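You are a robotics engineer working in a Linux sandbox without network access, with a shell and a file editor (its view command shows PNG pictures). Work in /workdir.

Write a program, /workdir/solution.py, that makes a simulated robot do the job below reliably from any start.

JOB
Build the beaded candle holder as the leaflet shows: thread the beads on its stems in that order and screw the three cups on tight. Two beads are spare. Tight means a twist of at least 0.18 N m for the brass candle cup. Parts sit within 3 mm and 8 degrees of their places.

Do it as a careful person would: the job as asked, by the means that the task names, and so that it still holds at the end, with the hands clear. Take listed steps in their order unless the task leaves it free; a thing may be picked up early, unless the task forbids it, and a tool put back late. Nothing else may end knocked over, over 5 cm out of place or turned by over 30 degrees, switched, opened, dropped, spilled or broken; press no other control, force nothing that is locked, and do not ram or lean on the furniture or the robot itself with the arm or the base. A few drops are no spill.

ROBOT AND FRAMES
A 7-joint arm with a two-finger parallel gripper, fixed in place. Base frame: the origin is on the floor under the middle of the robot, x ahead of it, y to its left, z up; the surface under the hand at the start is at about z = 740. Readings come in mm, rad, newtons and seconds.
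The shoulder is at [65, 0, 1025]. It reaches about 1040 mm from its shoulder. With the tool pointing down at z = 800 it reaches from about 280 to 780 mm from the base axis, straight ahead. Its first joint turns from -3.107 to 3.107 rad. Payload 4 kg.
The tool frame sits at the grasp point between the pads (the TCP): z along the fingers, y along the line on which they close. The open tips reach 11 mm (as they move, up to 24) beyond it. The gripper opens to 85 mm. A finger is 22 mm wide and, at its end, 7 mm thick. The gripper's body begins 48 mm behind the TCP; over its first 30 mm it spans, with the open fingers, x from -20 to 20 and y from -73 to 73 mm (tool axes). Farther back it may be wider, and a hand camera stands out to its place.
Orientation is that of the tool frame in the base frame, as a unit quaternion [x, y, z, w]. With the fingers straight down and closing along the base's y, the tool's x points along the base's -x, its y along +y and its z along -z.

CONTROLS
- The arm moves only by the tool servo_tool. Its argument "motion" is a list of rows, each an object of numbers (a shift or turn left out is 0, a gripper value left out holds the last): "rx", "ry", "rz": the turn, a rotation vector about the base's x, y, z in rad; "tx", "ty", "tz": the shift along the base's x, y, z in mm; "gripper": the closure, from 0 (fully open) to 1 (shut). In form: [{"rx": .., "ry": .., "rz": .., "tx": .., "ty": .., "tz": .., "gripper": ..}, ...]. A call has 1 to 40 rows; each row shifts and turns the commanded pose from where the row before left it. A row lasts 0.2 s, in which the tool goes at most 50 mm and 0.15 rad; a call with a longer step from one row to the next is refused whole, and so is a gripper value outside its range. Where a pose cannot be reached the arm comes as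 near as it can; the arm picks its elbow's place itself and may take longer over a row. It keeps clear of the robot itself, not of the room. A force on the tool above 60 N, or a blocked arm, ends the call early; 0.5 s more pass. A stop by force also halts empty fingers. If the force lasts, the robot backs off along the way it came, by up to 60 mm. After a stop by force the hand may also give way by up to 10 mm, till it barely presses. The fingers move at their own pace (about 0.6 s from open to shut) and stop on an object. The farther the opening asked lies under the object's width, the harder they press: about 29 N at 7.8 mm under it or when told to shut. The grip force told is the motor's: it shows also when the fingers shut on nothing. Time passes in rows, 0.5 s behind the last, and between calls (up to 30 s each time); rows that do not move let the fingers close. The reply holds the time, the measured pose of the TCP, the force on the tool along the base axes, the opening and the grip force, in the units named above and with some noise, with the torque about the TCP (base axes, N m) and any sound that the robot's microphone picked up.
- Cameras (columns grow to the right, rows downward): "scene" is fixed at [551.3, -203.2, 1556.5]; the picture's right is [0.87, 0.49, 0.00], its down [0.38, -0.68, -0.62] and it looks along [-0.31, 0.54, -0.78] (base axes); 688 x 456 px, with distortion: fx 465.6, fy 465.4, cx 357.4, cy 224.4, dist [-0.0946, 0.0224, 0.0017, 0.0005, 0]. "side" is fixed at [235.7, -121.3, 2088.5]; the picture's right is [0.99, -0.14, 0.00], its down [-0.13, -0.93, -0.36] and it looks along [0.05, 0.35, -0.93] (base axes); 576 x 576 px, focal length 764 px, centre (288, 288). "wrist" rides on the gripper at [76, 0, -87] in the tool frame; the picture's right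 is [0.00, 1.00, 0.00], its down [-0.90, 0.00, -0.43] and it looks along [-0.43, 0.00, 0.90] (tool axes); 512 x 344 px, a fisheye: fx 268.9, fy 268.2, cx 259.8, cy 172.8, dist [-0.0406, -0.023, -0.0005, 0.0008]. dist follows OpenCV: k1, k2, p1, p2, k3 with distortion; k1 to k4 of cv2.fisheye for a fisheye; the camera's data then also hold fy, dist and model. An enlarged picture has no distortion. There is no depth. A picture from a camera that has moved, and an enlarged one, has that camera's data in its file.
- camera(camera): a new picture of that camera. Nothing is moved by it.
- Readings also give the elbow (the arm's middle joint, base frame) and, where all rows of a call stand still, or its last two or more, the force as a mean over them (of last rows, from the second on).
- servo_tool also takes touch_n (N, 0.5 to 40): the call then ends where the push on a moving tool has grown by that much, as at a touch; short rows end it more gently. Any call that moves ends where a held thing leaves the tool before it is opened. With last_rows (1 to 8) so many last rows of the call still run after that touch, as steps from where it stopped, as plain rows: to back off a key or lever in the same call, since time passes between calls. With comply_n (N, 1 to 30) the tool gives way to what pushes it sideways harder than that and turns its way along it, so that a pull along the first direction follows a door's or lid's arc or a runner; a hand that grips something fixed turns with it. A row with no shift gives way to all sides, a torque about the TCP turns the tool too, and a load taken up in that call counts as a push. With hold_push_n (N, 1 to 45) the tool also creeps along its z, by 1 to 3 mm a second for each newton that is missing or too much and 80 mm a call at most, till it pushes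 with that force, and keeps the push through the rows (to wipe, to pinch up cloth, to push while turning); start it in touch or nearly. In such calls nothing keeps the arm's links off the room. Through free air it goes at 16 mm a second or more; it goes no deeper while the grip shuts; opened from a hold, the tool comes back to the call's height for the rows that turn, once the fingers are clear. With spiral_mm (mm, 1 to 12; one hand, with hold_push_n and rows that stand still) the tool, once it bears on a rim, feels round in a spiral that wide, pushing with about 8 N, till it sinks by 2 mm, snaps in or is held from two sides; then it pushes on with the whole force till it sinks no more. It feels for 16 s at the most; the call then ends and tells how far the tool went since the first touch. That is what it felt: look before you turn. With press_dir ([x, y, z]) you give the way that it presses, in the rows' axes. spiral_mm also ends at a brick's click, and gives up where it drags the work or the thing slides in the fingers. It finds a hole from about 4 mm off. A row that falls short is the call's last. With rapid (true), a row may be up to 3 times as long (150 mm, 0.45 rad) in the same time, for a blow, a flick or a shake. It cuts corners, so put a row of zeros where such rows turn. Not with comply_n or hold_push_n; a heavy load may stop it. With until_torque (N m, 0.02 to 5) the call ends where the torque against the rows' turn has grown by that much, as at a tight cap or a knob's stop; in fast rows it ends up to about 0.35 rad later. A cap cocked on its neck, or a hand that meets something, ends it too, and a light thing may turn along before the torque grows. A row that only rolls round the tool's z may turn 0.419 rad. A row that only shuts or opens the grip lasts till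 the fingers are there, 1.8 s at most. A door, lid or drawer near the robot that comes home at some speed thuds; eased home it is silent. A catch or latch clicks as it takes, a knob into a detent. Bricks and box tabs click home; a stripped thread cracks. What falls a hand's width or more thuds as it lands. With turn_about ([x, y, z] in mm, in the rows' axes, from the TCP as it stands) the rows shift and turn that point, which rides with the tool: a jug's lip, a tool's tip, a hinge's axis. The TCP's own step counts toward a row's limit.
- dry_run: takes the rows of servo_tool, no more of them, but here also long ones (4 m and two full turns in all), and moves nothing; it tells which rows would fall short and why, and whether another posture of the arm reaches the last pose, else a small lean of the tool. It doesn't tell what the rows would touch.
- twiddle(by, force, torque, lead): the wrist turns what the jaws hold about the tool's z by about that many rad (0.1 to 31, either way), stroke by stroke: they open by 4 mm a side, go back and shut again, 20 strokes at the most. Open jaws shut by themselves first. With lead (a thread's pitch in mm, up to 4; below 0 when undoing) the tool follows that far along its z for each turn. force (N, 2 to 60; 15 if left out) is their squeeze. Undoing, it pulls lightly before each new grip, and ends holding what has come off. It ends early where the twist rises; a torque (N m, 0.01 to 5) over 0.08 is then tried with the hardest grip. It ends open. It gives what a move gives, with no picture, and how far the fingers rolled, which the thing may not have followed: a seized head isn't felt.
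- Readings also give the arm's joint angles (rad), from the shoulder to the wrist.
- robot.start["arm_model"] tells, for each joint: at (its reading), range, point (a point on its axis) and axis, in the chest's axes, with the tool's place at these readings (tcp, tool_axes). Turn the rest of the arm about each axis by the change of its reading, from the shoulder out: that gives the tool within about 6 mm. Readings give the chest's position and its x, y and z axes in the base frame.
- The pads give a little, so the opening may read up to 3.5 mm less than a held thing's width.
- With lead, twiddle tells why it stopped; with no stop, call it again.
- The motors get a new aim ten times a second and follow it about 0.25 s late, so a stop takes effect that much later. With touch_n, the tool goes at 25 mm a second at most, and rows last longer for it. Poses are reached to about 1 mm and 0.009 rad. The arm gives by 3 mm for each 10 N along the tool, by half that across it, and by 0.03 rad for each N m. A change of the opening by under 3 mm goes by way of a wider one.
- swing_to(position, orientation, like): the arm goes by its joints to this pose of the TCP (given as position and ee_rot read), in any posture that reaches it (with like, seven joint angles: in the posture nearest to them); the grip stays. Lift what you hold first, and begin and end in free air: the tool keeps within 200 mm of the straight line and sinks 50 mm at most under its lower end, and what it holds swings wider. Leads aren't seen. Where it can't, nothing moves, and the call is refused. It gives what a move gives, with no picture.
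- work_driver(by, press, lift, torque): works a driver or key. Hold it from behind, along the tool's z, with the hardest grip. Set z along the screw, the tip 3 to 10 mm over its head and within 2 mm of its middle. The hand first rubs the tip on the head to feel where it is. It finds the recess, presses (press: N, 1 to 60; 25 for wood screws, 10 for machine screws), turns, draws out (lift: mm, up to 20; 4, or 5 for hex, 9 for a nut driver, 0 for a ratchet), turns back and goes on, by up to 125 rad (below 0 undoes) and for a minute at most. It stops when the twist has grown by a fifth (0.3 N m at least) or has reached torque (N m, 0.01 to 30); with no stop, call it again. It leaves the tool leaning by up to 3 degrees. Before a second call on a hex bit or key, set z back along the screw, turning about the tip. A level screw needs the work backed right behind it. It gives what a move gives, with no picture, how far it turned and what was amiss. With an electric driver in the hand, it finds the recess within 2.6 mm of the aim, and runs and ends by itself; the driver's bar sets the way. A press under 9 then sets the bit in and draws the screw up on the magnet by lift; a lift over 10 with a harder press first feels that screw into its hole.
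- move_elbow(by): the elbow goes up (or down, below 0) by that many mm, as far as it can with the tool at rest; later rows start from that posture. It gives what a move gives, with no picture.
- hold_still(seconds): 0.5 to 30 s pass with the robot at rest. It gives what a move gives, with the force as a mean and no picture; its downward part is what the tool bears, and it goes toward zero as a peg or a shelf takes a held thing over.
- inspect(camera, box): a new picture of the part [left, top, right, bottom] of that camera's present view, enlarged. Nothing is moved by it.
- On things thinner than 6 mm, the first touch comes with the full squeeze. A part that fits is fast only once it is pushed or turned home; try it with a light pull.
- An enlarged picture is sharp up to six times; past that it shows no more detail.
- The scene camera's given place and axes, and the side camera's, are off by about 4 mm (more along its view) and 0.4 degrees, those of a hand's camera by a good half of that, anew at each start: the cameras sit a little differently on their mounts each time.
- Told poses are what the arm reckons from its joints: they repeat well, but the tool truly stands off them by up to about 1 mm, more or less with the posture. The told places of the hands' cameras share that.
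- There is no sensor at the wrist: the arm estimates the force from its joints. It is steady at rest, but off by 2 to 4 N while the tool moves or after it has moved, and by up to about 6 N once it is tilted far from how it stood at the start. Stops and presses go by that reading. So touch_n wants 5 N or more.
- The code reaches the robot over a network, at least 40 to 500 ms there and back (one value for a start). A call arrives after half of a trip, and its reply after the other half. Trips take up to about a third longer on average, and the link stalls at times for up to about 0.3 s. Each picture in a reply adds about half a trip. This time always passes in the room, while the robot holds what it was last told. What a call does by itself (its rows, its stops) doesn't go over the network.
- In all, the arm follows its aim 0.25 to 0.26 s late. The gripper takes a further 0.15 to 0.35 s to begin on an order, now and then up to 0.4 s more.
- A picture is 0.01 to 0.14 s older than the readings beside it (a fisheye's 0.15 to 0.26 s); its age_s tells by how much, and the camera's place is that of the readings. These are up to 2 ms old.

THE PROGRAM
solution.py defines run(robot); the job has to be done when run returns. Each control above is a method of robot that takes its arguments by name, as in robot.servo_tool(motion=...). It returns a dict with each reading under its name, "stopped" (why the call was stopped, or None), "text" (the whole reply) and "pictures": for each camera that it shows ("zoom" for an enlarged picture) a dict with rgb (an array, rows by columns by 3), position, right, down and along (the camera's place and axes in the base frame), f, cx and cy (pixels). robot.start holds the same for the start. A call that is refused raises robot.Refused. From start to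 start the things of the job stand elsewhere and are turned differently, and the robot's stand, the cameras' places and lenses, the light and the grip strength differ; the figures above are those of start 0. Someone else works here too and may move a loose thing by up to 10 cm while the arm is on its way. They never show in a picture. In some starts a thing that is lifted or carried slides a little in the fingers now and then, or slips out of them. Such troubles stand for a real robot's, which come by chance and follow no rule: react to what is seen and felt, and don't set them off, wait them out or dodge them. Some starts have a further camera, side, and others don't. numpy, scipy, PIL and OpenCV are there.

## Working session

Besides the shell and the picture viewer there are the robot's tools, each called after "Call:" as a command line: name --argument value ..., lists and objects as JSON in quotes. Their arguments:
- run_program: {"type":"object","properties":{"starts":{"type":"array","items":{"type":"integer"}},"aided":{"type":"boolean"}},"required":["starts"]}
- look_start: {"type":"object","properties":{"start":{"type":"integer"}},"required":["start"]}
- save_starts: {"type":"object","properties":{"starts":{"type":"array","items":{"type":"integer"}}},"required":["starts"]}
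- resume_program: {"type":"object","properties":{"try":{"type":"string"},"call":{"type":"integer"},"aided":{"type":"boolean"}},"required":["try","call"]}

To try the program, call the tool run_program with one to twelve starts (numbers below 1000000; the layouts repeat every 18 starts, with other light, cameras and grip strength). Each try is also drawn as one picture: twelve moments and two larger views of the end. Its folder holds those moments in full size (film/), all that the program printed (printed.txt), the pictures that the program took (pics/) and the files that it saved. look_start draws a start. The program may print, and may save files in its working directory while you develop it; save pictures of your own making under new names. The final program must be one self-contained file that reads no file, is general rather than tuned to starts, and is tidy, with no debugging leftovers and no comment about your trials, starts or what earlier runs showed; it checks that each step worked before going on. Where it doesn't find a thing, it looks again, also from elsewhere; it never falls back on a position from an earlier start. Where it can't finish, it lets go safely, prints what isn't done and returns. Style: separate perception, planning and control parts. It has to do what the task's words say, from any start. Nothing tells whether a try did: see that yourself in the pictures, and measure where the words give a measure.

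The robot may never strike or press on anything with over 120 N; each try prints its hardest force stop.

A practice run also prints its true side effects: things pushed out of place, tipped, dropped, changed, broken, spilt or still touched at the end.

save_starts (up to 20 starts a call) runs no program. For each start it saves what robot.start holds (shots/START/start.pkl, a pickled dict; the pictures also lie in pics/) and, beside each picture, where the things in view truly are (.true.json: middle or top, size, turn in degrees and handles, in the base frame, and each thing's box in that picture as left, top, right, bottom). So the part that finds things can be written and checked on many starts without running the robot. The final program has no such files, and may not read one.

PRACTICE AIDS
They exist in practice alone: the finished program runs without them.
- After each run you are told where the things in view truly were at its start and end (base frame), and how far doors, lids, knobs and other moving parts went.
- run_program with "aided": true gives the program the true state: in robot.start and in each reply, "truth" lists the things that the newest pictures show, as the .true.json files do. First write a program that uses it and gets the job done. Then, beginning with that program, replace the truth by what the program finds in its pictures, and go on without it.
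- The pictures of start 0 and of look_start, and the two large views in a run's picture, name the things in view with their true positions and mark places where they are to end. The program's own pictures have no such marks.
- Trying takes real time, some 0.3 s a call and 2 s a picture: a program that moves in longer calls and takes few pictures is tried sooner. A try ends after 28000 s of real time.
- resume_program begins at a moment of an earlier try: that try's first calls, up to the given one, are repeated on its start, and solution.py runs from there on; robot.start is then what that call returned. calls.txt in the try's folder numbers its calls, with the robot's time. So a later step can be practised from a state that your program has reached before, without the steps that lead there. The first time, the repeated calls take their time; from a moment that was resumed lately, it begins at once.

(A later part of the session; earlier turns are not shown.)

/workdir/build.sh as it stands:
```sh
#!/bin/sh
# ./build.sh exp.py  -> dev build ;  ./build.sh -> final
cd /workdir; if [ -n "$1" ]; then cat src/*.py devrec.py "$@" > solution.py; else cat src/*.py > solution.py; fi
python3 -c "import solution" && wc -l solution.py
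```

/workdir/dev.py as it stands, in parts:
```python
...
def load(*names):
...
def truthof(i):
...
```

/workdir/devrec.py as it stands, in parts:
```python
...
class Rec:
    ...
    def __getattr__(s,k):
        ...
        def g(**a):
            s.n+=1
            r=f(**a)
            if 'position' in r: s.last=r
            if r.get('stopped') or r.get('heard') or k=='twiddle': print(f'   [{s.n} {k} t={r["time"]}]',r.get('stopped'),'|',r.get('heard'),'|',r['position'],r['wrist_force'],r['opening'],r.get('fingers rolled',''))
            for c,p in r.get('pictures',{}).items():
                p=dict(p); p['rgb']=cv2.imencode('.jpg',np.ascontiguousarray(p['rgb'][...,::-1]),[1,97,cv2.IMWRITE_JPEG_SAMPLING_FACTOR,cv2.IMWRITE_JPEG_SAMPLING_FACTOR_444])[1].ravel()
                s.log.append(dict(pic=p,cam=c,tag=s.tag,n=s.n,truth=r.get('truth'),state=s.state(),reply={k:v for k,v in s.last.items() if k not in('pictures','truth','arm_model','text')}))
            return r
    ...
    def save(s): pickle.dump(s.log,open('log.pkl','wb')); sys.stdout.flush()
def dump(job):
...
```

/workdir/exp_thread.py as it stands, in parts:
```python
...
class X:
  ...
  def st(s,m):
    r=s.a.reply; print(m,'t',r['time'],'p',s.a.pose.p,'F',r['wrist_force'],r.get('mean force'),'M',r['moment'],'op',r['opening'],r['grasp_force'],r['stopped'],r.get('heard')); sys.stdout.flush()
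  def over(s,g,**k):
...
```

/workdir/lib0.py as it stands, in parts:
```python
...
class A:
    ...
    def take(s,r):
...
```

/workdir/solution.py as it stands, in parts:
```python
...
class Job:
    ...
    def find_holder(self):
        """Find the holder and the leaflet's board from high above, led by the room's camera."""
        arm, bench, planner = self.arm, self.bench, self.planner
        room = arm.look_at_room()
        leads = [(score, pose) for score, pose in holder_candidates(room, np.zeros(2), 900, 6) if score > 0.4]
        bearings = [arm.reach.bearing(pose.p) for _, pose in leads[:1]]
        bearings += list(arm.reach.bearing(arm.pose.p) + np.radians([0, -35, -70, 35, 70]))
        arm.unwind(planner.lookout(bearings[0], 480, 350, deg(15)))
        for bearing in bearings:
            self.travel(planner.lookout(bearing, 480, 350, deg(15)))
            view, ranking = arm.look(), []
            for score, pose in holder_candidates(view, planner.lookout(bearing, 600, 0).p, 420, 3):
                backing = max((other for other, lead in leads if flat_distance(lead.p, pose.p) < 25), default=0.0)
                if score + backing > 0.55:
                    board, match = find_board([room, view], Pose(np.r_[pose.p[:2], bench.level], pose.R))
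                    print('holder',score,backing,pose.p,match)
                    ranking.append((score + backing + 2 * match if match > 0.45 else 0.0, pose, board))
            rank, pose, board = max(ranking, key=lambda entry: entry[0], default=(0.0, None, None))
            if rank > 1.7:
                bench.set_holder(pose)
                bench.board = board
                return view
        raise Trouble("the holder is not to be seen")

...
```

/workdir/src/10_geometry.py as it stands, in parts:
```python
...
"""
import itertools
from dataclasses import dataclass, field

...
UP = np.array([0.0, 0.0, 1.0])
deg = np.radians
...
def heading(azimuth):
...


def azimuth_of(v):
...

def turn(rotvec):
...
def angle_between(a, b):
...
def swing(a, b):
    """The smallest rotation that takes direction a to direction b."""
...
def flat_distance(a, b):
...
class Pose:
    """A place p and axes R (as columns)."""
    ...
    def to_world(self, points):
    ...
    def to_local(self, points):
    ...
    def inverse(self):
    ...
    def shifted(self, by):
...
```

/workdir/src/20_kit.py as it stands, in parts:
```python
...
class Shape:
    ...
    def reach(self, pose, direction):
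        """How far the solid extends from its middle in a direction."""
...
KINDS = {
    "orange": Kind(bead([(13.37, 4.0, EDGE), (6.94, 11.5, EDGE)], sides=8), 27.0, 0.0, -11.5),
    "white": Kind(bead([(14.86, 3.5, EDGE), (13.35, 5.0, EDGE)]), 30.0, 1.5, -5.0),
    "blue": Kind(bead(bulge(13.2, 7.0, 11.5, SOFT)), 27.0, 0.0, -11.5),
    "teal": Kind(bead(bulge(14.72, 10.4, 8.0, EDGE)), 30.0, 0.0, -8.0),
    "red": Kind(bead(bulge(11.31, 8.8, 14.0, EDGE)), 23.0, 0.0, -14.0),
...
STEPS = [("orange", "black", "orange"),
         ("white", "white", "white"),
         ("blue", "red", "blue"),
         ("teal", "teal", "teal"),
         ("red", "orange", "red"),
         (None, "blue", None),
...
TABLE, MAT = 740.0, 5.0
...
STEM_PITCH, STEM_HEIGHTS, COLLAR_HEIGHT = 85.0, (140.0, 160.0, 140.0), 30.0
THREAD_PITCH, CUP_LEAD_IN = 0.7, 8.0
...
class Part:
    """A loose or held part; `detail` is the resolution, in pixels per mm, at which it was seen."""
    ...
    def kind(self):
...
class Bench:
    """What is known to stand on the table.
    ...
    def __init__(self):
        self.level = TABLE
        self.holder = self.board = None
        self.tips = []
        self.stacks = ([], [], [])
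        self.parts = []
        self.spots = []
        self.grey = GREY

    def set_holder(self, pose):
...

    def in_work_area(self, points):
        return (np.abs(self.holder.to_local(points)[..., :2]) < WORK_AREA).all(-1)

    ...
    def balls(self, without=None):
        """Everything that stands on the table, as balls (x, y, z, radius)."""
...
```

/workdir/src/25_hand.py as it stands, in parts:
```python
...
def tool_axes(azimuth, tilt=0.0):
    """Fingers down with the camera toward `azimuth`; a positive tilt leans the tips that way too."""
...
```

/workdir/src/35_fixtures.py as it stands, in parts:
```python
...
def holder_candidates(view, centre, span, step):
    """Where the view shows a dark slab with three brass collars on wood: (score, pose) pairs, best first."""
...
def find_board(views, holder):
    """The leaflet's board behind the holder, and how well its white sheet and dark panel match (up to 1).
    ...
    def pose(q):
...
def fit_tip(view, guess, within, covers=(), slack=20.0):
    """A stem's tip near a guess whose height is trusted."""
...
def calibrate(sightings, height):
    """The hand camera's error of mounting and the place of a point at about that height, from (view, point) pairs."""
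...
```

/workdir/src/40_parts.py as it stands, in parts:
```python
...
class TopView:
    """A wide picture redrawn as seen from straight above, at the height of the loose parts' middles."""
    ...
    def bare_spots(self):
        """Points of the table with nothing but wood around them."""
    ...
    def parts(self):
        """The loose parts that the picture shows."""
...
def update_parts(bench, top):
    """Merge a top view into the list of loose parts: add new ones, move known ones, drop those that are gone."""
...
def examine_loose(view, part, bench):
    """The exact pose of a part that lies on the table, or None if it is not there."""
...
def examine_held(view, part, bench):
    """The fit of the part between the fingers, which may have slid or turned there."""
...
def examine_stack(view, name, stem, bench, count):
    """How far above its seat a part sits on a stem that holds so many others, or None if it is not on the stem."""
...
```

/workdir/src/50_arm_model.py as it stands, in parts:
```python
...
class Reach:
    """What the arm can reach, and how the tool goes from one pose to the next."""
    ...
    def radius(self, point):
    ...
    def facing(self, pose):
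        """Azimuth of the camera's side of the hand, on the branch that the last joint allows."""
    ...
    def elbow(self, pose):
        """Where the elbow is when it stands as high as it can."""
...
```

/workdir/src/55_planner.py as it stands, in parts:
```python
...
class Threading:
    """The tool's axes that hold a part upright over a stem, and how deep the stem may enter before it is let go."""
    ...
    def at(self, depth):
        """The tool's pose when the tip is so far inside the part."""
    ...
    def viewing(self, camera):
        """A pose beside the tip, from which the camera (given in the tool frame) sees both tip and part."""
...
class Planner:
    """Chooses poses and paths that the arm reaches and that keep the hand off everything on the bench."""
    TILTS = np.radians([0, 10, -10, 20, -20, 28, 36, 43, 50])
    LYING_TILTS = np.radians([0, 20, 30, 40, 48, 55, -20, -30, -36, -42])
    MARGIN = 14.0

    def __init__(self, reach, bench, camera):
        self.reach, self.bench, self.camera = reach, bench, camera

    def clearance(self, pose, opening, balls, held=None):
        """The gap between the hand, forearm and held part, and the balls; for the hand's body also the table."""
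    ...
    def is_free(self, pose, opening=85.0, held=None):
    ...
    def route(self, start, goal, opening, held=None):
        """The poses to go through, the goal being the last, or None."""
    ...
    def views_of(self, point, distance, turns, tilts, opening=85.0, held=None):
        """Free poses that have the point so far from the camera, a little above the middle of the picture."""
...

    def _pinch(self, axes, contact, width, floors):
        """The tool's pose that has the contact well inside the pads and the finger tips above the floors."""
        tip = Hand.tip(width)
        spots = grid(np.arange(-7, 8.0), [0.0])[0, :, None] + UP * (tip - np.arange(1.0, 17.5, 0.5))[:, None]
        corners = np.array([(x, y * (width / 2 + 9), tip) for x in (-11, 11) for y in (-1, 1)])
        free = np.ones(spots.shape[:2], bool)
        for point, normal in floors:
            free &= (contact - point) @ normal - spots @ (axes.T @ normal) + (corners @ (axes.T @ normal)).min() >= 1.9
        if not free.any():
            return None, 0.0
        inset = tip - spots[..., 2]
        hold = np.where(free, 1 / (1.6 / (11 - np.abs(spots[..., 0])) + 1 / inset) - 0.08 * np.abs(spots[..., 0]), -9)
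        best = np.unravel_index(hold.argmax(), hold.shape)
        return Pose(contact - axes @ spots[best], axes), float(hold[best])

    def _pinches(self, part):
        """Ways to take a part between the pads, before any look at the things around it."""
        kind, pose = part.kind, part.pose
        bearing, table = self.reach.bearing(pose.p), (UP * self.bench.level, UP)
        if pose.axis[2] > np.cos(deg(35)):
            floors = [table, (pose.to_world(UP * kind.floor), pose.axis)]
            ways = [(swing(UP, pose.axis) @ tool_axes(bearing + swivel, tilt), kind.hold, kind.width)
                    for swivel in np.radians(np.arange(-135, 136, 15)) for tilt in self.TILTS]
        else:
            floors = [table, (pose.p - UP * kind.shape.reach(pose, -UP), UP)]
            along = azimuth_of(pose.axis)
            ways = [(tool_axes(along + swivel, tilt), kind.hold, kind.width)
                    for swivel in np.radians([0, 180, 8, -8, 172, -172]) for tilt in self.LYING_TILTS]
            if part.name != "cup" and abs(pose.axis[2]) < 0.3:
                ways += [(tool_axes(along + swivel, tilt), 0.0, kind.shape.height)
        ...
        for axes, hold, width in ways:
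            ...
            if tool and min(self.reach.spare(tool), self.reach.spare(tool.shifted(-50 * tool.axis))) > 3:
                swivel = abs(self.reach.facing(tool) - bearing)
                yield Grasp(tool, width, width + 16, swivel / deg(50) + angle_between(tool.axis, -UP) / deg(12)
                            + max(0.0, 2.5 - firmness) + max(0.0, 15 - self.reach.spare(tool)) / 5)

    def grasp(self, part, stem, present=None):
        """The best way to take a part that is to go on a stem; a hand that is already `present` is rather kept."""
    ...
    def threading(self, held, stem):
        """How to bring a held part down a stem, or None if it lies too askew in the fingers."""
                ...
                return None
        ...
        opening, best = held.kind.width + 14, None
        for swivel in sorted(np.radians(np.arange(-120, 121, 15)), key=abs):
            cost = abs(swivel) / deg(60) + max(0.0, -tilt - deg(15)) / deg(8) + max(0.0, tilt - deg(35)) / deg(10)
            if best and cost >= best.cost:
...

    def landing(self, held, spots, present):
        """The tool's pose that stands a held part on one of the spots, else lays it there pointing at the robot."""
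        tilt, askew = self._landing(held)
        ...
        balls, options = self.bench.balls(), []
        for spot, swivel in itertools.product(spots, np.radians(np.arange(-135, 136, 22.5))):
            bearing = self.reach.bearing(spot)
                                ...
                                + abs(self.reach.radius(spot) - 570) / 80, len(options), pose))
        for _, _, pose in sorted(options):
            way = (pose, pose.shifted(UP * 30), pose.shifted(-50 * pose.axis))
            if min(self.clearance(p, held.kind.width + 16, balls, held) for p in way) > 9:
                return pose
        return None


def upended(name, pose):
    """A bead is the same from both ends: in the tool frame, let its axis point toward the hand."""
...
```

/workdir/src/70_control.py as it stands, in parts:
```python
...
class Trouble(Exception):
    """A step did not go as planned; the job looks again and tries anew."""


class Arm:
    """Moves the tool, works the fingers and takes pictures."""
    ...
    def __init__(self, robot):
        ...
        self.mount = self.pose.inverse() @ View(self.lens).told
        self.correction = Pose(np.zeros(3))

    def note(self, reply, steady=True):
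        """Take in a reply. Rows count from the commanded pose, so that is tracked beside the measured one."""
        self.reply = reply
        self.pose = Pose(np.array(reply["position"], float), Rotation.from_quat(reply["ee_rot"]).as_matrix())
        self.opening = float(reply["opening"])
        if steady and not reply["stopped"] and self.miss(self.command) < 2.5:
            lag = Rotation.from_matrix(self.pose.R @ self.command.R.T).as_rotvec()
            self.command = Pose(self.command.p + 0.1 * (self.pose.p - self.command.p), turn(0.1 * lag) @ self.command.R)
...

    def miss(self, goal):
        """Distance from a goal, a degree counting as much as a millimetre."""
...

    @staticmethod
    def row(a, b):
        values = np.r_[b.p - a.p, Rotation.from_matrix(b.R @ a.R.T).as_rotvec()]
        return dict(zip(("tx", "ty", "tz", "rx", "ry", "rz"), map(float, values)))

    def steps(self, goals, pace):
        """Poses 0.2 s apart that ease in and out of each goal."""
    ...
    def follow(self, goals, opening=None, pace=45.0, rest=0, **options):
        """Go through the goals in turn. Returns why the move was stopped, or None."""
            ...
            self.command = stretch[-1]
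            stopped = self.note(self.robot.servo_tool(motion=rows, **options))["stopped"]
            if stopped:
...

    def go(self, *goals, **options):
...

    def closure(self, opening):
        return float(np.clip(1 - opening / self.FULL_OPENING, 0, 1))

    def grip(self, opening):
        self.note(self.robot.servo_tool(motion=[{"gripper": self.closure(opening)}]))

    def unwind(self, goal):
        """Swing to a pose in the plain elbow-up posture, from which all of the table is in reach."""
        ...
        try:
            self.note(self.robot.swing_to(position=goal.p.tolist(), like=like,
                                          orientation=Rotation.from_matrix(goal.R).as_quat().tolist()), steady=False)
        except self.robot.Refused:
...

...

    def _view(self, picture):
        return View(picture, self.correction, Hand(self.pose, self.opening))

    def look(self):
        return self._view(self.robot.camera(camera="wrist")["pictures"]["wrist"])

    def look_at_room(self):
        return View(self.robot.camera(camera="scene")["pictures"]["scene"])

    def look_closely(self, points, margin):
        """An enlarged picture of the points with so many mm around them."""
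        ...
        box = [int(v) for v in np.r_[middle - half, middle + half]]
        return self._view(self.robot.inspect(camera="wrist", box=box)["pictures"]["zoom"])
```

```bash
cd /workdir && sed -i 's/TILTS = np.radians(\[0, 10, -10, 20, -20, 28, 36, 43, 50\])/TILTS = np.radians([0, 3, 6, 10, -6, -12, 15, 21, -20, 28, 36, 43, 50])/' src/55_planner.py && cat > t12.py <<'E'
from dev import *; load()
maps=pickle.load(open('maps.pkl','rb'))
for s in map(int,sys.argv[1:]):
    st=pickle.load(open(f'shots/{s}/start.pkl','rb')); reach=Reach(st); B=maps[s]; pl=Planner(reach,B,np.array([76,0,-87.]))
    B.parts=[p for p in B.parts if p.name in('cup','green','pink')]
    for t in truthof(s):
        n=t['name'].split()[0]; tilt=deg(t['tilt']); B.parts.append(Part(n,Pose(np.array(t['centre'],float),turn(heading(deg(t['yaw']))*(tilt if tilt<np.pi/2 else np.pi-tilt)))))
    for k in range(3): B.stacks[k].extend(st[k] for st in STEPS[:4])
    for p in B.parts:
        if p.name in('green','pink'): continue
        g=pl.grasp(p,1)
        if g is None or g.cost>5: print(s,p.name,B.holder.to_local(p.pose.p),round(reach.radius(p.pose.p)),g and round(g.cost,1),g and round(pl.clearance(g.pose,g.opening,B.balls(without=p)),1))
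E
python3 t12.py 0 1 2 3 4 5 6 7 8 > /tmp/a.txt & python3 t12.py 9 10 11 12 13 14 15 16 17 > /tmp/b.txt; wait; cat /tmp/a.txt /tmp/b.txt
```

```text
3 blue [-340.04   90.63   10.98] 915 5.0 16.5
5 red [-309.86 -180.19   11.  ] 532 5.8 16.0
9 cup [-43.6  121.09  20.5 ] 723 7.7 24.6
11 cup [-438.27  -37.78   20.5 ] 724 7.7 45.7
11 red [208.97  72.66  11.  ] 611 11.3 11.1
14 blue [-265.13  170.57   13.  ] 835 16.6 9.5
15 red [ 198.59 -168.66   11.03] 375 5.1 18.4
```

```bash
cd /workdir && cat > src/80_job.py <<'E'


# ======================================================================================
# The job
# ======================================================================================

class Job:
    """Builds the holder part by part, and looks again after anything unexpected."""
    ATTEMPTS = 14
    CLOSE_DETAIL = 5.0
    TIGHT = 0.3

    def __init__(self, robot):
        self.arm, self.bench = Arm(robot), Bench()
        self.planner = Planner(self.arm.reach, self.bench, self.arm.mount.p)
        self.held = None
        self.tight = set()

    def travel(self, goal, opening=None):
        arm = self.arm
        path = self.planner.route(arm.command, goal, max(arm.opening, opening or 0), self.held)
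        if path is None:
            raise Trouble("there is no free way")
        arm.go(*path, opening=opening, rest=1)
        arm.raise_elbow()

    def visit(self, poses):
        """Go to the first of the poses that can be reached. Returns whether there was one."""
        for pose in itertools.islice(poses, 3):
            try:
                self.travel(pose)
                return True
            except Trouble as trouble:
                print('   visit failed',trouble)
                continue
        return False

    # ---- Taking stock ----

    def holder_sightings(self):
        """Places of the holder and the leaflet's board as seen from high above, led by the room's camera."""
        arm, planner = self.arm, self.planner
        room = arm.look_at_room()
        leads = [(score, pose) for score, pose in holder_candidates(room, np.zeros(2), 900, 6) if score > 0.4]
        bearings = [arm.reach.bearing(pose.p) for _, pose in leads[:1]]
        bearings += list(arm.reach.bearing(arm.pose.p) + np.radians([0, -35, -70, 35, 70]))
        for bearing, (radius, tilt) in itertools.product(bearings, [(480, 15), (560, 5)]):
            lookout = planner.lookout(bearing, radius, 350, deg(tilt))
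            if not arm.unwound:
                arm.unwind(lookout)
            if not self.visit([lookout]):
                continue
            view, ranking = arm.look(), []
            for score, pose in holder_candidates(view, planner.lookout(bearing, 600, 0).p, 420, 3):
                backing = max((other for other, lead in leads if flat_distance(lead.p, pose.p) < 25), default=0.0)
                if score + backing > 0.55:
                    board, match = find_board([room, view], Pose(np.r_[pose.p[:2], TABLE], pose.R))
                    print('holder %.2f %.2f %.2f'%(score,backing,match),pose.p)
                    ranking.append((score + backing + 2 * match if match > 0.45 else 0.0, pose, board))
            rank, holder, board = max(ranking, key=lambda entry: entry[0], default=(0.0, None, None))
            if rank > 1.7:
                yield holder, board
            room = arm.look_at_room()

    def sight_tip(self, guess, swivel, tilt, within):
        """Look at a stem's tip from one side. Returns the view and the tip's place in it, or None."""
        pose = Pose(guess + UP * 55, tool_axes(self.arm.reach.bearing(guess) + deg(swivel), deg(tilt)))
        if not (self.planner.is_free(pose) and self.visit([pose])):
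            return None
        view = self.arm.look_closely(guess, within + 10)
        fit = fit_tip(view, guess, within)
        print('tip',swivel,tilt,fit.pose.p-guess,'%.2f'%fit.support)
        return (view, fit.pose.p) if fit.support > 0.5 else None

    def measure_stems(self):
        """True up the hand camera on the middle stem's tip, then find the outer tips. Returns whether all were seen."""
        arm, bench = self.arm, self.bench
        sightings = []
        for count, (swivel, tilt) in enumerate([(0, 0), (-70, 0), (-75, 28), (0, -12), (70, 0), (75, 28),
                                                (35, 10), (-35, 10), (-100, 10), (100, 10)]):
            if count >= 6 and len(sightings) >= 5:
                break
            guess = np.median([seen for _, seen in sightings], axis=0) if sightings else bench.tips[1]
            sightings += filter(None, [self.sight_tip(guess, swivel, tilt, 12)])
        if len(sightings) < 4:
            return False
        arm.correction, middle = calibrate(sightings, bench.tips[1][2])
        print('cal',arm.correction.p,np.degrees(Rotation.from_matrix(arm.correction.R).as_rotvec()),middle)
        bench.set_holder(Pose(middle, bench.holder.R))
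        ends = []
        for tip in bench.tips[::2]:
            found = filter(None, (self.sight_tip(tip, swivel, 0, 9) for swivel in (0, -45, 45)))
            ends += itertools.islice((seen for _, seen in found if abs(flat_distance(seen, middle) - STEM_PITCH) < 2.5), 1)
        if len(ends) == 2:
            bench.set_holder(Pose(middle, turn(azimuth_of(ends[1] - ends[0]) * UP)))
        return len(ends) == 2

    def find_holder(self):
        for holder, self.bench.board in self.holder_sightings():
            self.bench.set_holder(holder)
            if self.measure_stems():
                return
        raise Trouble("the holder is not to be seen")

    def glance(self):
        """Take a wide picture and bring the list of loose parts up to date."""
        top = TopView(self.arm.look(), self.bench, self.held)
        update_parts(self.bench, top)
        self.bench.grey = 0.8 * self.bench.grey + 0.2 * top.grey
        self.bench.note_spots(top.bare_spots())

    def look_at(self, point, distance, swivel=0):
        views = self.planner.views_of(point, distance, (swivel, 0, 60, -60), (10, 0, 22, 35, 48, -12), self.arm.opening, self.held)
        if self.visit(views):
            self.glance()

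    def survey(self, sweep=0):
        """Look over the whole work area; each further sweep looks from other places."""
        distance, swivel, alongs = [(340, 0, (-390, -130, 130, 390)),
                                    (300, 40, (-480, -240, 0, 240, 480)),
                                    (260, -50, (-500, -300, -100, 100, 300, 500))][sweep % 3]
        for along, across in [(along, -150) for along in alongs] + [(along, 110) for along in alongs[::-1]]:
            self.look_at(self.bench.holder.to_world([along, across, 0]), distance, swivel)
        print('survey',sorted((p.name,round(p.votes.get(p.name,0),1)) for p in self.bench.parts))

    # ---- Picking and putting down ----

    def choose(self, name, stem):
        """The part of that kind that is easiest to take, with its grasp."""
        for sweep in range(1, 5):
            options = []
            for part in self.bench.parts:
                if part.name == name and part.failures < 3 * sweep and (grasp := self.planner.grasp(part, stem)):
                    doubt = 6 * max(0.0, 0.6 - part.votes[name])
                    options.append((grasp.cost + doubt + 2 * part.failures, len(options), part, grasp))
            if options:
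                return min(options)[2:]
            if sweep < 4:
                self.survey(sweep)
        raise Trouble(f"no {name} part is in sight and within reach", final=True)

    def approach(self, name, stem):
        """Hover over a part of that kind and measure it. Returns it with the grasp to take."""
        arm, bench = self.arm, self.bench
        part, grasp = self.choose(name, stem)
        for _ in range(3):
            self.travel(grasp.hover, grasp.opening)
            self.glance()
            if part not in bench.parts or part.name != name:
                self.look_at(part.pose.p, 280)
                raise Trouble(f"the {name} part is no longer where it was")
            pose = examine_loose(arm.look_closely(part.pose.p, part.kind.ball + 13), part, bench)
            if pose is None:
                part.failures += 1
                raise Trouble(f"the {name} part is not clearly seen")
            part.pose, part.detail = pose, self.CLOSE_DETAIL
            grasp = self.planner.grasp(part, stem, arm.pose)
            if grasp is None:
                part.failures += 1
                raise Trouble(f"the fingers find no room at the {name} part")
            if arm.miss(grasp.hover) < 22:
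                break
        self.travel(grasp.hover, grasp.opening)
        return part, grasp

    def pick(self, name, stem):
        arm, bench = self.arm, self.bench
        part, grasp = self.approach(name, stem)
        print('   grasp cost %.1f tilt %.0f swivel %.0f'%(grasp.cost,np.degrees(angle_between(grasp.pose.axis,-UP)),np.degrees(arm.reach.facing(grasp.pose)-arm.reach.bearing(grasp.pose.p))))
        part.failures += 1
        if arm.feel_toward(grasp.pose, 5.0):
            if arm.miss(grasp.pose) > 7:
                arm.go(grasp.hover)
                raise Trouble(f"a finger met something beside the {name} part")
            arm.go(arm.pose.shifted(3 * UP))
        arm.grip(0.0)
        print('   grip',arm.opening,arm.reply['grasp_force'],arm.pose.p-grasp.pose.p)
        if abs(arm.opening - grasp.width) > 4:
            arm.grip(grasp.opening)
            arm.go(grasp.hover)
            raise Trouble(f"the fingers missed the {name} part")
        bench.parts.remove(part)
        inside = upended(name, arm.pose.inverse() @ part.pose)
        self.held = Part(name, Pose(inside.p * [1, 0, 1], inside.R))
        arm.go(arm.command.shifted(UP * 40), pace=20, rest=1)
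        self.measure_held(arm.look_closely(arm.pose.to_world(self.held.pose.p), part.kind.ball + 6))

    def measure_held(self, view):
        """Bring the held part's pose in the fingers up to date. Returns whether it was clearly seen."""
        self.check_grip()
        fit = examine_held(view, self.held, self.bench)
        inside = upended(self.held.name, self.arm.pose.inverse() @ fit.pose)
        print('   held',inside.p,inside.axis,'moved %.1f %.0fdeg sup %.2f hole %.2f share %.2f'%(np.linalg.norm(inside.p-self.held.pose.p),np.degrees(angle_between(inside.axis,self.held.pose.axis)),fit.support,fit.hole,fit.share))
        seen = fit.support > 0.42 and abs(inside.p[1]) < 4
        if seen:
            self.held.pose = inside
        return seen

    def check_grip(self):
        if self.arm.opening < 7:
            raise Trouble(f"the {self.held.name} part has slipped out")

    def put_down(self):
        """Stand the held part on a bare spot of the table, so that it can be taken anew."""
        arm, bench, held = self.arm, self.bench, self.held
        for _ in range(3):
            pose = self.planner.landing(held, arm.pose)
            if pose is None:
                raise Trouble("there is no room to put the part down")
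            if arm.miss(pose.shifted(UP * 50)) < 15:
                break
            self.travel(pose.shifted(UP * 50))
            self.glance()
            self.measure_held(arm.look_closely(arm.pose.to_world(held.pose.p), held.kind.ball + 6))
        self.travel(pose.shifted(UP * 50))
        arm.feel_toward(pose.shifted(UP * 6), 5.0) or arm.feel_toward(pose.shifted(UP * -3), 1.5)
        print('   put down',arm.pose.p-pose.p)
        self.check_grip()
        bench.parts.append(Part(held.name, arm.pose @ held.pose, 1.0, {held.name: 1.0}))
        self.let_go(16)
        arm.go(arm.command.shifted(-50 * arm.command.axis), pace=20)

    def let_go(self, spread):
        self.arm.grip(max(self.arm.opening, self.held.kind.width) + spread)
        self.held = None

    # ---- Work at the stems ----

    def line_up(self, stem):
        """Hold the part beside a stem's tip and measure both. Returns the way down, or None if there is none."""
        arm, bench, held = self.arm, self.bench, self.held
        for _ in range(4):
            plan = self.planner.threading(held, stem)
            if plan is None:
                return None
            self.travel(plan.viewing(arm.mount.p))
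            before, tip = held.pose, bench.tips[stem]
            view = arm.look_closely([tip - UP * 8, arm.pose.to_world(held.pose.p)], held.kind.ball + 4)
            if not self.measure_held(view):
                raise Trouble(f"the {held.name} part is not clearly seen in the fingers")
            if angle_between(before.axis, held.pose.axis) < deg(5) and np.linalg.norm(before.p - held.pose.p) < 4:
                fit = fit_tip(view, tip, 5, [(held.kind.shape, arm.pose @ held.pose)], slack=1.5)
                print('   tip',fit.pose.p-tip,'sup %.2f share %.2f'%(fit.support,fit.share),'tilt %.0f depth %.0f'%(np.degrees(angle_between(plan.axes[:,2],-UP)),plan.depth))
                if fit.support < 0.45:
                    raise Trouble("the stem's tip is not clearly seen")
                return Threading(swing(plan.axes @ held.pose.axis, UP) @ plan.axes, held, fit.pose.p, plan.depth)
        raise Trouble(f"the {held.name} part keeps sliding in the fingers")

    def insert(self, plan):
        """Bring the held part down over the stem, and make sure that the stem is in its hole."""
        arm, held = self.arm, self.held
        arm.go(plan.at(-14), plan.at(-3), pace=15, rest=1)
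        if not arm.feel_toward(plan.at(min(plan.depth, CUP_LEAD_IN + 2)), 2.5) and plan.depth > CUP_LEAD_IN + 2:
            arm.feel_toward(plan.at(plan.depth), 5.0, 8.0)
        self.measure_held(arm.look_closely(arm.pose.to_world(held.pose.p), held.kind.ball + 8))
        pose = arm.pose @ held.pose
        depth = plan.tip[2] - pose.p[2] + held.kind.shape.height / 2
        print('   inserted depth %.1f of %.1f'%(depth,plan.depth),(pose.p-plan.tip)[:2],'lean %.1f'%np.degrees(angle_between(pose.axis,UP)),arm.reply['wrist_force'])
        if depth < 5 or flat_distance(pose.p, plan.tip) > 4.5 or angle_between(pose.axis, UP) > deg(16):
            raise Trouble(f"the stem missed the hole of the {held.name} part")

    def leave_stem(self):
        """Rise straight off a stem that stands between or just under the fingers."""
        arm = self.arm
        for tip in self.bench.tips:
            if flat_distance(tip, arm.pose.p) < 40 and arm.pose.p[2] < tip[2] + 60:
                arm.go(Pose(np.r_[arm.command.p[:2], tip[2] + 66], arm.command.R), pace=20)

    def gap_under(self, name, stem, count):
        """How far above its seat a part sits on a stem, or None if it is not there; two sides are tried."""
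        arm, bench = self.arm, self.bench
        seat, tip, gap = bench.seat(stem, name, count).p, bench.tips[stem], None
        poses = [Pose(tip + UP * 66, tool_axes(arm.reach.bearing(tip) + deg(swivel), deg(tilt)))
                 for swivel, tilt in ((0, 0), (-60, 0), (60, 0), (0, 10), (-60, 10), (60, 10))]
        poses = sorted(filter(self.planner.is_free, poses), key=arm.miss)
        for pose in poses[:2]:
            if self.visit([pose]):
                gap = examine_stack(arm.look_closely([seat, tip], KINDS[name].ball + 4), name, stem, bench, count)
                if gap is not None and abs(gap) < 5:
                    break
        return gap

    def mount(self, name, stem):
        """Get a part of that kind onto a stem."""
        arm, bench = self.arm, self.bench
        for _ in range(self.ATTEMPTS):
            try:
                if self.held is None:
                    self.pick(name, stem)
                plan = self.line_up(stem) if self.held.failures < 4 else None
                if plan is None:
                    self.put_down()
                    continue
                self.insert(plan)
                if name == "cup":
                    arm.spin_on(2.5 * np.pi)
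                self.let_go(14)
                at_stem = True
            except Trouble as trouble:
                print('  TROUBLE',trouble)
                if trouble.final:
                    raise
                at_stem = self.recover(stem)
            if at_stem and self.settle(name, stem):
                bench.stacks[stem].append(name)
                return
        raise Trouble(f"the {name} part does not go on its stem")

    def recover(self, stem):
        """Get clear after a mishap. Returns whether the held part was lost close to the stem."""
        arm, lost_at = self.arm, None
        if self.held and arm.opening < 7:
            lost_at = arm.pose.to_world(self.held.pose.p)
            self.let_go(14)
        elif self.held:
            self.held.failures += 1
        try:
            self.leave_stem()
        except Trouble:
            return self.recover(stem) if self.held and arm.opening < 7 else False
        if lost_at is not None:
            self.look_at(np.r_[lost_at[:2], self.bench.level], 330)
        return lost_at is not None and flat_distance(lost_at, self.bench.tips[stem]) < 60

    def settle(self, name, stem):
        """Whether the part has come to rest on the stem's stack."""
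        self.leave_stem()
        gap = self.gap_under(name, stem, len(self.bench.stacks[stem]))
        print('  settled',name,stem,gap,'t',self.arm.reply['time'])
        if gap is None:
            self.look_at(self.bench.holder.p, 330)
        return gap is not None

    def build(self):
        self.find_holder()
        self.survey()
        for step in STEPS:
            for stem in (0, 2, 1):
                if step[stem]:
                    print('==',step[stem],stem,'call',self.arm.robot.n)
                    self.mount(step[stem], stem)
                if step[stem] == "cup":
                    self.tighten(stem)
E
python3 - <<'E'
p='/workdir/src/70_control.py'; s=open(p).read()
s=s.replace('''    """A step did not go as planned; the job looks again and tries anew."""
''','''    """A step did not go as planned; unless that is final, the job looks again and tries anew."""

    def __init__(self, reason, final=False):
        super().__init__(reason)
        self.final = final
''')
s=s.replace('''        self.correction = Pose(np.zeros(3))
''','''        self.correction = Pose(np.zeros(3))
        self.unwound = False

    def call(self, control, **arguments):
        try:
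            return getattr(self.robot, control)(**arguments)
        except self.robot.Refused as refusal:
            raise Trouble(f"{control} was refused: {refusal}") from refusal
''')
s=s.replace('self.robot.servo_tool(motion=rows, **options)','self.call("servo_tool", motion=rows, **options)')
s=s.replace('self.robot.servo_tool(motion=[{"gripper": self.closure(opening)}])','self.call("servo_tool", motion=[{"gripper": self.closure(opening)}])')
s=s.replace('''    def closure(self''','''    def feel_toward(self, goal, pace, force=6.0):
        """Move gently until the goal or a touch. Returns whether the move ended early."""
        return self.follow([goal], pace=pace, rest=1, touch_n=force) is not None

    def closure(self''')
a=s.index('        try:\n            self.note(self.robot.swing_to'); b=s.index('    def _view')
s=s[:a]+'''        with contextlib.suppress(Trouble):
            self.note(self.call("swing_to", position=goal.p.tolist(), like=like,
                                orientation=Rotation.from_matrix(goal.R).as_quat().tolist()), steady=False)
            self.unwound = True

    def raise_elbow(self):
        """The elbow creeps sideways as the tool turns. Bring it back up, short of the top, where it would jerk."""
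        sag = self.reach.elbow(self.pose)[2] - self.reply["elbow"][2]
        if sag > 25:
            print('   elbow',round(sag))
            reply = self.call("move_elbow", by=float(sag - 12))
            if np.linalg.norm(reply["position"] - self.pose.p) > 2:
                reply = self.call("hold_still", seconds=1.0)
            self.note(reply)

    def spin_on(self, angle):
        """Screw what lies between the fingers on by that angle. Returns whether the twist rose before that."""
        reply = self.note(self.call("twiddle", by=angle, force=15, torque=0.25, lead=THREAD_PITCH), steady=False)
        return "twist" in (reply["stopped"] or "")

'''+s[b:]
s=s.replace('self.robot.camera(camera="wrist")','self.call("camera", camera="wrist")').replace('self.robot.camera(camera="scene")','self.call("camera", camera="scene")').replace('self.robot.inspect(camera="wrist", box=box)','self.call("inspect", camera="wrist", box=box)')
open(p,'w').write(s)
p='/workdir/src/10_geometry.py'; s=open(p).read(); s=s.replace('import itertools\n','import contextlib\nimport itertools\n'); open(p,'w').write(s)
p='/workdir/src/20_kit.py'; s=open(p).read()
s=s.replace("self.spots = []","self.spots = {}")
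s=s.replace('''    def in_work_area(self''','''    def note_spots(self, points):
        """Remember bare points of the table that lie among the parts, and so not near its edge."""
        corners = [part.pose.p[:2] for part in self.parts] + [tip[:2] for tip in self.tips]
        hull = cv2.convexHull(np.array(corners, np.float32))
        for point in points:
            if cv2.pointPolygonTest(hull, point[:2].tolist(), True) > 20:
                self.spots[tuple(point[:2] // 30)] = point

    def in_work_area(self''')
open(p,'w').write(s)
p='/workdir/src/55_planner.py'; s=open(p).read()
s=s.replace('''    def landing(self, held, spots, present):
        """The tool's pose that stands a held part on one of the spots,''','''    def landing(self, held, present):
        """The tool's pose that stands a held part on a bare spot,''')
s=s.replace("itertools.product(spots, np.radians(np.arange(-135, 136, 22.5)))","itertools.product(self.bench.spots.values(), np.radians(np.arange(-135, 136, 22.5)))")
s=s.replace('''        for _, _, pose in sorted(options):
            way = (pose, pose.shifted(UP * 30), pose.shifted(-50 * pose.axis))
            if min(self.clearance(p, held.kind.width + 16, balls, held) for p in way) > 9:
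                return pose''','''        for margin, (_, _, pose) in itertools.product((16, 8), sorted(options)):
            way = (pose, pose.shifted(UP * 50), pose.shifted(-50 * pose.axis))
            if all(self.clearance(p, held.kind.width + 16, balls, held) > margin for p in way):
                return pose''')
s=s.replace('''                swivel = abs(self.reach.facing(tool) - bearing)
''','''                swivel = abs(self.reach.facing(tool) - bearing - self.favourite(part))
''')
s=s.replace('''    def _pinch(self''','''    @staticmethod
    def favourite(part):
        """The side from which to come at a part; it changes after each failure."""
        return deg((0, 50, -50, 95, -95)[part.failures % 5])

    def _pinch(self''')
s=s.replace('''        for swivel in sorted(np.radians(np.arange(-120, 121, 15)), key=abs):
            cost = abs(swivel) / deg(60)''','''        for away, swivel in sorted((abs(s - self.favourite(held)), s) for s in np.radians(np.arange(-120, 121, 15))):
            cost = away / deg(60)''')
s=s.replace('''        kind, pose = part.kind, part.pose
        bearing, table''','''        kind, pose = part.kind, part.pose
        bearing, table''')
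s=s.replace('''            floors = [table, (pose.p - UP * kind.shape.reach(pose, -UP), UP)]
''','''            floors = [table, (pose.p - UP * kind.shape.reach(pose, -UP), UP)]
            if part.name == "cup":
                floors.append((pose.to_world(UP * kind.floor), pose.axis))
''')
open(p,'w').write(s)
E
cat > exp.py <<'E'
class Done(Exception): pass
def run(robot):
    sys.stdout=open('log.txt','w',buffering=1); robot=Rec(robot); np.set_printoptions(precision=2,suppress=True,linewidth=200,floatmode='fixed')
    j=Job(robot); robot.state=lambda:dump(j)
    def t(stem): raise Done
    j.tighten=t
    try: j.build()
    except Exception:
        import traceback; traceback.print_exc(file=sys.stdout)
    robot.save()
E
./build.sh exp.py
```

```text
1754 solution.py
```

Call:
run_program --starts '[26]'

```text
start 26: the program ran to its end; ended at 601 s after 349 calls; force stops 0; side effects: none; picture: runs/025_start26/film.png
truly, at the start (base frame, mm): orange bicone bead middle [472.0, 281.0, 756.0], turned 162.0 degrees; white disc bead middle [312.0, 394.0, 745.0], turned -15.0 degrees; blue round bead middle [227.0, 509.0, 751.0], turned 2.0 degrees; teal wheel bead middle [-33.0, 763.0, 748.0], turned 83.0 degrees; red barrel bead middle [410.0, 203.0, 754.0], turned 178.0 degrees; black drum bead middle [273.0, 759.0, 750.0], turned -36.0 degrees; white disc bead middle [725.0, 420.0, 745.0], turned 151.0 degrees; red barrel bead middle [257.0, 458.0, 754.0], turned 16.0 degrees; teal wheel bead middle [390.0, 340.0, 748.0], turned 115.0 degrees; orange bicone bead middle [224.0, 791.0, 751.0], turned -113.0 degrees; blue round bead middle [142.0, 474.0, 751.0], turned 38.0 degrees; orange bicone bead middle [503.0, 211.0,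 756.0], turned 23.0 degrees; white disc bead middle [690.0, 182.0, 745.0], turned -128.0 degrees; blue round bead middle [281.0, 311.0, 751.0], turned 42.0 degrees; teal wheel bead middle [585.0, 457.0, 748.0], turned -37.0 degrees; red barrel bead middle [627.0, 254.0, 759.0], turned -62.0 degrees
truly, at the end (base frame, mm): orange bicone bead middle [428.0, 449.0, 781.0], turned 165.0 degrees; white disc bead middle [428.0, 449.0, 798.0], turned -31.0 degrees; blue round bead middle [428.0, 449.0, 814.0], turned -9.0 degrees; teal wheel bead middle [368.0, 509.0, 836.0], turned 31.0 degrees; red barrel bead middle [428.0, 449.0, 856.0], turned -168.0 degrees; black drum bead middle [367.0, 509.0, 780.0], turned -62.0 degrees; white disc bead middle [367.0, 509.0, 795.0], turned -141.0 degrees; red barrel bead middle [368.0, 509.0, 814.0], turned -14.0 degrees; teal wheel bead middle [428.0, 449.0, 834.0], turned 114.0 degrees; orange bicone bead middle [368.0, 509.0, 855.0], turned -154.0 degrees; blue round bead middle [308.0, 569.0, 814.0], turned -11.0 degrees; orange bicone bead middle [307.0, 569.0, 781.0], turned 40.0 degrees; white disc bead middle [308.0, 569.0, 798.0], turned -104.0 degrees; blue round bead middle [368.0, 509.0, 878.0], turned 33.0 degrees; teal wheel bead middle [308.0, 569.0, 834.0], turned -33.0 degrees; red barrel bead middle [308.0, 570.0, 856.0], turned -41.0 degrees
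```

```bash
cd /workdir; cat runs/025*/log.txt | cut -c1-200 | head -150
```

```text
holder 0.66 0.73 0.66 [371.51 509.21 757.00]
tip 0 0 [-1.55 -0.51  0.00] 0.70
tip -70 0 [-0.51 -2.09  0.00] 0.60
tip -75 28 [-1.97 -0.89  0.00] 0.64
tip 0 -12 [0.61 2.75 0.00] 0.72
tip 70 0 [-1.23  3.15  0.00] 0.63
tip 75 28 [-0.86  1.59  0.00] 0.65
cal [-1.51  1.35  4.08] [-0.02 -0.06  0.06] [367.87 508.62 899.98]
tip 0 0 [-0.05  0.19 -0.00] 0.75
tip 0 0 [-0.27  0.18  0.00] 0.76
survey [('black', np.float64(0.8)), ('blue', 0.5), ('blue', np.float64(0.8)), ('blue', np.float64(0.9)), ('cup', np.float64(1.2)), ('cup', np.float64(1.2)), ('cup', np.float64(1.6)), ('green', np.floa
== orange 0 call 36
   loose orange [502.72 210.41 756.95] tilt 0 sup 0.86 hole 0.00 share 1.00 height 5.4
   grasp cost 0.3 tilt 0 swivel -0
   grip 26.8 20.0 [ 0.46  0.74 -0.35]
   held [-0.71  0.38 13.63] [-0.00  0.02 -1.00] moved 0.4 1deg sup 0.83 hole 0.00 share 0.94
   held [-0.55  0.23 13.27] [-0.00  0.01 -1.00] moved 0.4 0deg sup 0.81 hole 0.00 share 0.92
   tip [-0.37 -0.06  0.00] sup 0.70 share 1.00 tilt 1 depth 52
   held [-0.32  0.00 12.76] [-0.00  0.02 -1.00] moved 0.6 0deg sup 0.71 hole 0.00 share 0.92
   inserted depth 51.9 of 52.0 [0.63 0.75] lean 0.2 [0.8, -0.4, 0.1]
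   stack orange [-0.27  0.06  3.00] along -0.2 sup 0.56 hole 0.00
  settled orange 0 2.9964749266256034 t 93.0
== orange 2 call 54
   loose orange [472.04 281.09 757.53] tilt 0 sup 0.85 hole 0.00 share 1.00 height 6.0
   grasp cost 0.3 tilt 0 swivel -0
   grip 26.4 20.2 [ 0.25  0.76 -0.76]
   held [-0.28  0.28 13.49] [ 0.00 -0.00 -1.00] moved 0.5 0deg sup 0.84 hole 0.00 share 0.92
   held [-0.58  0.12 13.35] [ 0.00 -0.00 -1.00] moved 0.4 0deg sup 0.80 hole 0.00 share 0.92
   tip [ 0.04  0.23 -0.00] sup 0.72 share 1.00 tilt 0 depth 52
   held [-0.30  0.33 12.85] [ 0.00 -0.00 -1.00] moved 0.6 0deg sup 0.64 hole 0.00 share 0.92
   inserted depth 51.8 of 52.0 [0.38 0.44] lean 0.1 [0.9, 0.9, 1.1]
   stack orange [0.29 0.38 1.50] along 1.5 sup 0.60 hole 0.00
  settled orange 2 1.4955241035267137 t 122.2
== black 1 call 72
   loose black [272.95 758.97 750.63] tilt 1 sup 0.64 hole 0.28 share 1.00 height 0.4
   grasp cost 1.4 tilt 16 swivel 0
   grip 25.9 20.1 [ 0.62 -0.66 -0.57]
   held [ 1.08  0.20 17.75] [ 0.28 -0.01 -0.96] moved 0.6 1deg sup 0.73 hole 0.31 share 0.88
   held [ 1.31  0.35 17.80] [ 0.28 -0.01 -0.96] moved 0.3 0deg sup 0.70 hole 0.32 share 0.87
   tip [-0.21 -0.09  0.00] sup 0.73 share 1.00 tilt 16 depth 52
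   held [ 1.10  0.15 17.82] [ 0.28 -0.01 -0.96] moved 0.3 0deg sup 0.68 hole 0.40 share 0.88
   inserted depth 52.5 of 52.0 [-0.15 -0.05] lean 0.2 [0.8, -0.4, 1.6]
   stack black [-0.42  0.32  2.78] along 0.1 sup 0.50 hole 0.06
  settled black 1 2.7834895716582966 t 152.9
== white 0 call 90
   loose white [690.80 181.75 746.17] tilt 0 sup 0.81 hole 0.79 share 1.00 height 1.1
   grasp cost 0.3 tilt 0 swivel -0
   grip 29.5 19.6 [0.32 0.14 0.52]
   held [-0.26  0.72 20.29] [-0.01 -0.00 -1.00] moved 0.9 0deg sup 0.77 hole 0.69 share 0.90
   held [-0.35  0.39 19.98] [-0.00 -0.00 -1.00] moved 0.5 0deg sup 0.81 hole 0.80 share 0.87
   tip [-0.07 -0.28  0.00] sup 0.70 share 1.00 tilt 0 depth 52
   held [-0.08  0.22 20.01] [-0.00 -0.00 -1.00] moved 0.3 0deg sup 0.68 hole 0.20 share 0.87
   inserted depth 51.9 of 52.0 [0.66 0.48] lean 0.4 [-0.4, 0.0, 0.4]
   stack white [0.06 0.04 2.12] along 0.2 sup 0.68 hole 0.18
  settled white 0 2.1189997174614232 t 184.3
== white 2 call 108
   loose white [312.08 394.36 746.00] tilt 0 sup 0.82 hole 0.79 share 1.00 height 0.9
   grasp cost 0.3 tilt 0 swivel -0
   grip 30.0 19.9 [ 0.82  0.28 -0.60]
   held [-0.45  0.61 19.26] [-0.00  0.00 -1.00] moved 0.8 0deg sup 0.80 hole 0.80 share 0.92
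   held [-0.26  0.13 19.22] [-0.00  0.01 -1.00] moved 0.5 0deg sup 0.81 hole 0.78 share 0.88
   tip [-0.02  0.15 -0.00] sup 0.73 share 1.00 tilt 0 depth 52
   held [ 0.08  0.47 18.84] [ 0.00  0.01 -1.00] moved 0.6 0deg sup 0.69 hole 0.26 share 0.92
   inserted depth 52.0 of 52.0 [0.52 0.80] lean 0.2 [-0.7, -0.7, 1.7]
   stack white [0.23 0.27 1.44] along 1.2 sup 0.68 hole 0.18
  settled white 2 1.4439631001011577 t 212.4
== white 1 call 126
   loose white [725.26 419.48 746.37] tilt 0 sup 0.81 hole 0.80 share 1.00 height 1.3
   grasp cost 2.3 tilt 15 swivel 0
   grip 29.5 20.3 [0.57 0.90 0.55]
   held [-1.94  0.16 22.50] [ 0.26 -0.01 -0.97] moved 0.8 0deg sup 0.65 hole 0.29 share 0.90
   held [-1.10  0.27 21.88] [ 0.46 -0.01 -0.89] moved 1.1 12deg sup 0.41 hole 0.13 share 0.92
  TROUBLE the white part is not clearly seen in the fingers
   held [-2.40  0.04 22.33] [ 0.26 -0.00 -0.97] moved 0.5 0deg sup 0.70 hole 0.33 share 0.91
   tip [-0.14 -0.30  0.00] sup 0.71 share 1.00 tilt 15 depth 52
   held [-2.28 -0.05 22.37] [ 0.26 -0.00 -0.97] moved 0.1 0deg sup 0.69 hole 0.20 share 0.90
   inserted depth 51.9 of 52.0 [-0.02  0.55] lean 0.3 [-0.1, 0.1, 1.3]
   stack white [-0.52  0.83  3.89] along 2.3 sup 0.54 hole 0.36
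  settled white 1 3.888087198090467 t 246.8
== blue 0 call 147
  TROUBLE the blue part is no longer where it was
   loose blue [142.23 474.59 753.54] tilt 1 sup 0.84 hole 0.75 share 1.00 height 2.0
   grasp cost 0.7 tilt 1 swivel 15
   grip 26.4 19.7 [-0.30  0.50 -0.31]
   held [ 0.63 -0.26 13.37] [ 0.01  0.00 -1.00] moved 1.5 1deg sup 0.84 hole 0.75 share 0.84
   held [ 0.45  0.22 13.24] [ 0.01 -0.00 -1.00] moved 0.5 0deg sup 0.82 hole 0.74 share 0.84
   tip [-0.20  0.03  0.00] sup 0.65 share 1.00 tilt 1 depth 52
   held [ 0.50  0.32 13.57] [ 0.01 -0.00 -1.00] moved 0.4 0deg sup 0.70 hole 0.52 share 0.86
   inserted depth 52.6 of 52.0 [0.00 0.32] lean 0.2 [0.1, -0.2, 1.0]
   stack blue [0.27 0.42 3.15] along 1.8 sup 0.62 hole 0.26
  settled blue 0 3.153866726810271 t 281.5
== blue 2 call 169
   loose blue [217.94 560.86 752.45] tilt 0 sup 0.80 hole 0.80 share 1.00 height 0.9
   grasp cost 0.6 tilt 0 swivel -15
   grip 26.4 20.1 [-0.26  0.46  0.13]
   held [ 0.15  0.36 13.62] [ 0.00 -0.00 -1.00] moved 1.2 0deg sup 0.83 hole 0.75 share 0.87
   held [ 0.03  0.31 13.66] [-0.00 -0.01 -1.00] moved 0.1 0deg sup 0.84 hole 0.75 share 0.87
   tip [-0.03 -0.10  0.00] sup 0.73 share 1.00 tilt 0 depth 52
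   held [ 0.23 -0.14 14.15] [-0.00 -0.00 -1.00] moved 0.7 0deg sup 0.66 hole 0.37 share 0.85
   inserted depth 52.2 of 52.0 [-0.12  0.35] lean 0.3 [0.0, -1.0, 0.7]
   stack blue [0.23 0.06 3.57] along 0.7 sup 0.62 hole 0.29
  settled blue 2 3.5716283268431415 t 310.2
== red 1 call 187
   loose red [256.62 457.91 754.58] tilt 0 sup 0.85 hole 0.81 share 1.00 height 0.5
   grasp cost 0.3 tilt 0 swivel -0
   grip 22.3 19.1 [-0.19  0.59 -0.00]
   held [-0.00  0.37 11.63] [ 0.00  0.00 -1.00] moved 0.6 0deg sup 0.85 hole 0.71 share 0.75
   held [ 0.03 -0.01 12.11] [ 0.00 -0.00 -1.00] moved 0.6 0deg sup 0.86 hole 0.74 share 0.75
   tip [-0.43  0.29  0.00] sup 0.72 share 1.00 tilt 0 depth 52
   held [ 0.23  0.20 11.46] [ 0.00  0.00 -1.00] moved 0.7 0deg sup 0.73 hole 0.34 share 0.76
   inserted depth 52.0 of 52.0 [0.63 0.40] lean 0.3 [-0.9, 0.2, 0.6]
   stack red [0.06 0.09 2.32] along 0.4 sup 0.64 hole 0.15
  settled red 1 2.318767036089814 t 337.9
== teal 0 call 205
   loose teal [585.01 456.34 748.71] tilt 1 sup 0.86 hole 0.86 share 1.00 height 0.6
   grasp cost 0.4 tilt 1 swivel -0
   grip 29.2 19.7 [-0.19  0.34 -0.65]
   held [ 0.40  0.18 17.54] [-0.00  0.01 -1.00] moved 0.6 1deg sup 0.85 hole 0.90 share 0.89
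   held [ 0.55  0.15 17.17] [ 0.00  0.01 -1.00] moved 0.4 0deg sup 0.83 hole 0.81 share 0.89
   tip [-0.16  0.38 -0.00] sup 0.69 share 1.00 tilt 1 depth 52
   held [ 0.40  0.21 16.87] [-0.01  0.01 -1.00] moved 0.3 1deg sup 0.74 hole 0.46 share 0.90
   inserted depth 51.6 of 52.0 [-0.21 -0.52] lean 0.5 [1.1, 1.4, 1.1]
   stack teal [-0.34  0.26  1.90] along 0.4 sup 0.61 hole 0.17
  settled teal 0 1.8991023970139067 t 367.7
== teal 2 call 223
   loose teal [390.39 339.52 748.78] tilt 0 sup 0.82 hole 0.85 share 1.00 height 0.7
   grasp cost 0.6 tilt 3 swivel -0
   grip 30.0 20.0 [ 0.48 -0.12 -0.35]
   held [ 0.42  0.19 17.90] [ 0.05 -0.02 -1.00] moved 0.7 1deg sup 0.86 hole 0.87 share 0.93
   held [ 0.26  0.24 17.50] [ 0.05 -0.01 -1.00] moved 0.4 0deg sup 0.85 hole 0.84 share 0.93
   tip [-0.27  0.00  0.00] sup 0.73 share 1.00 tilt 3 depth 52
   held [ 0.70  0.22 17.48] [ 0.04 -0.01 -1.00] moved 0.4 0deg sup 0.74 hole 0.40 share 0.93
   inserted depth 52.0 of 52.0 [0.84 0.29] lean 0.7 [-0.4, 1.1, 1.2]
   stack teal [0.07 0.12 1.45] along 0.5 sup 0.59 hole 0.15
  settled teal 2 1.44921377970621 t 396.0
== teal 1 call 241
   loose teal [-32.75 762.27 749.23] tilt 1 sup 0.70 hole 0.36 share 1.00 height 1.1
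   grasp cost 1.7 tilt 15 swivel -0
   grip 29.5 19.6 [ 0.23 -0.77  0.40]
   held [ 1.47 -0.18 20.79] [ 0.26 -0.00 -0.97] moved 0.8 0deg sup 0.71 hole 0.32 share 0.90
   held [ 1.72  0.36 20.73] [ 0.25  0.01 -0.97] moved 0.6 1deg sup 0.75 hole 0.38 share 0.91
   tip [-0.22 -0.06  0.00] sup 0.71 share 1.00 tilt 15 depth 52
   held [ 1.76  0.64 20.43] [ 0.24  0.01 -0.97] moved 0.4 0deg sup 0.61 hole 0.04 share 0.93
   inserted depth 51.3 of 52.0 [0.38 0.34] lean 0.4 [-1.0, 0.6, 1.8]
   stack teal [0.37 0.06 3.60] along 0.7 sup 0.59 hole 0.05
  settled teal 1 3.5990092310088833 t 427.3
== red 0 call 259
   loose red [626.91 254.07 759.93] tilt 0 sup 0.86 hole 0.80 share 1.00 height 5.9
   grasp cost 0.0 tilt 0 swivel 0
   grip 22.8 20.2 [ 0.49 -0.07 -0.36]
```

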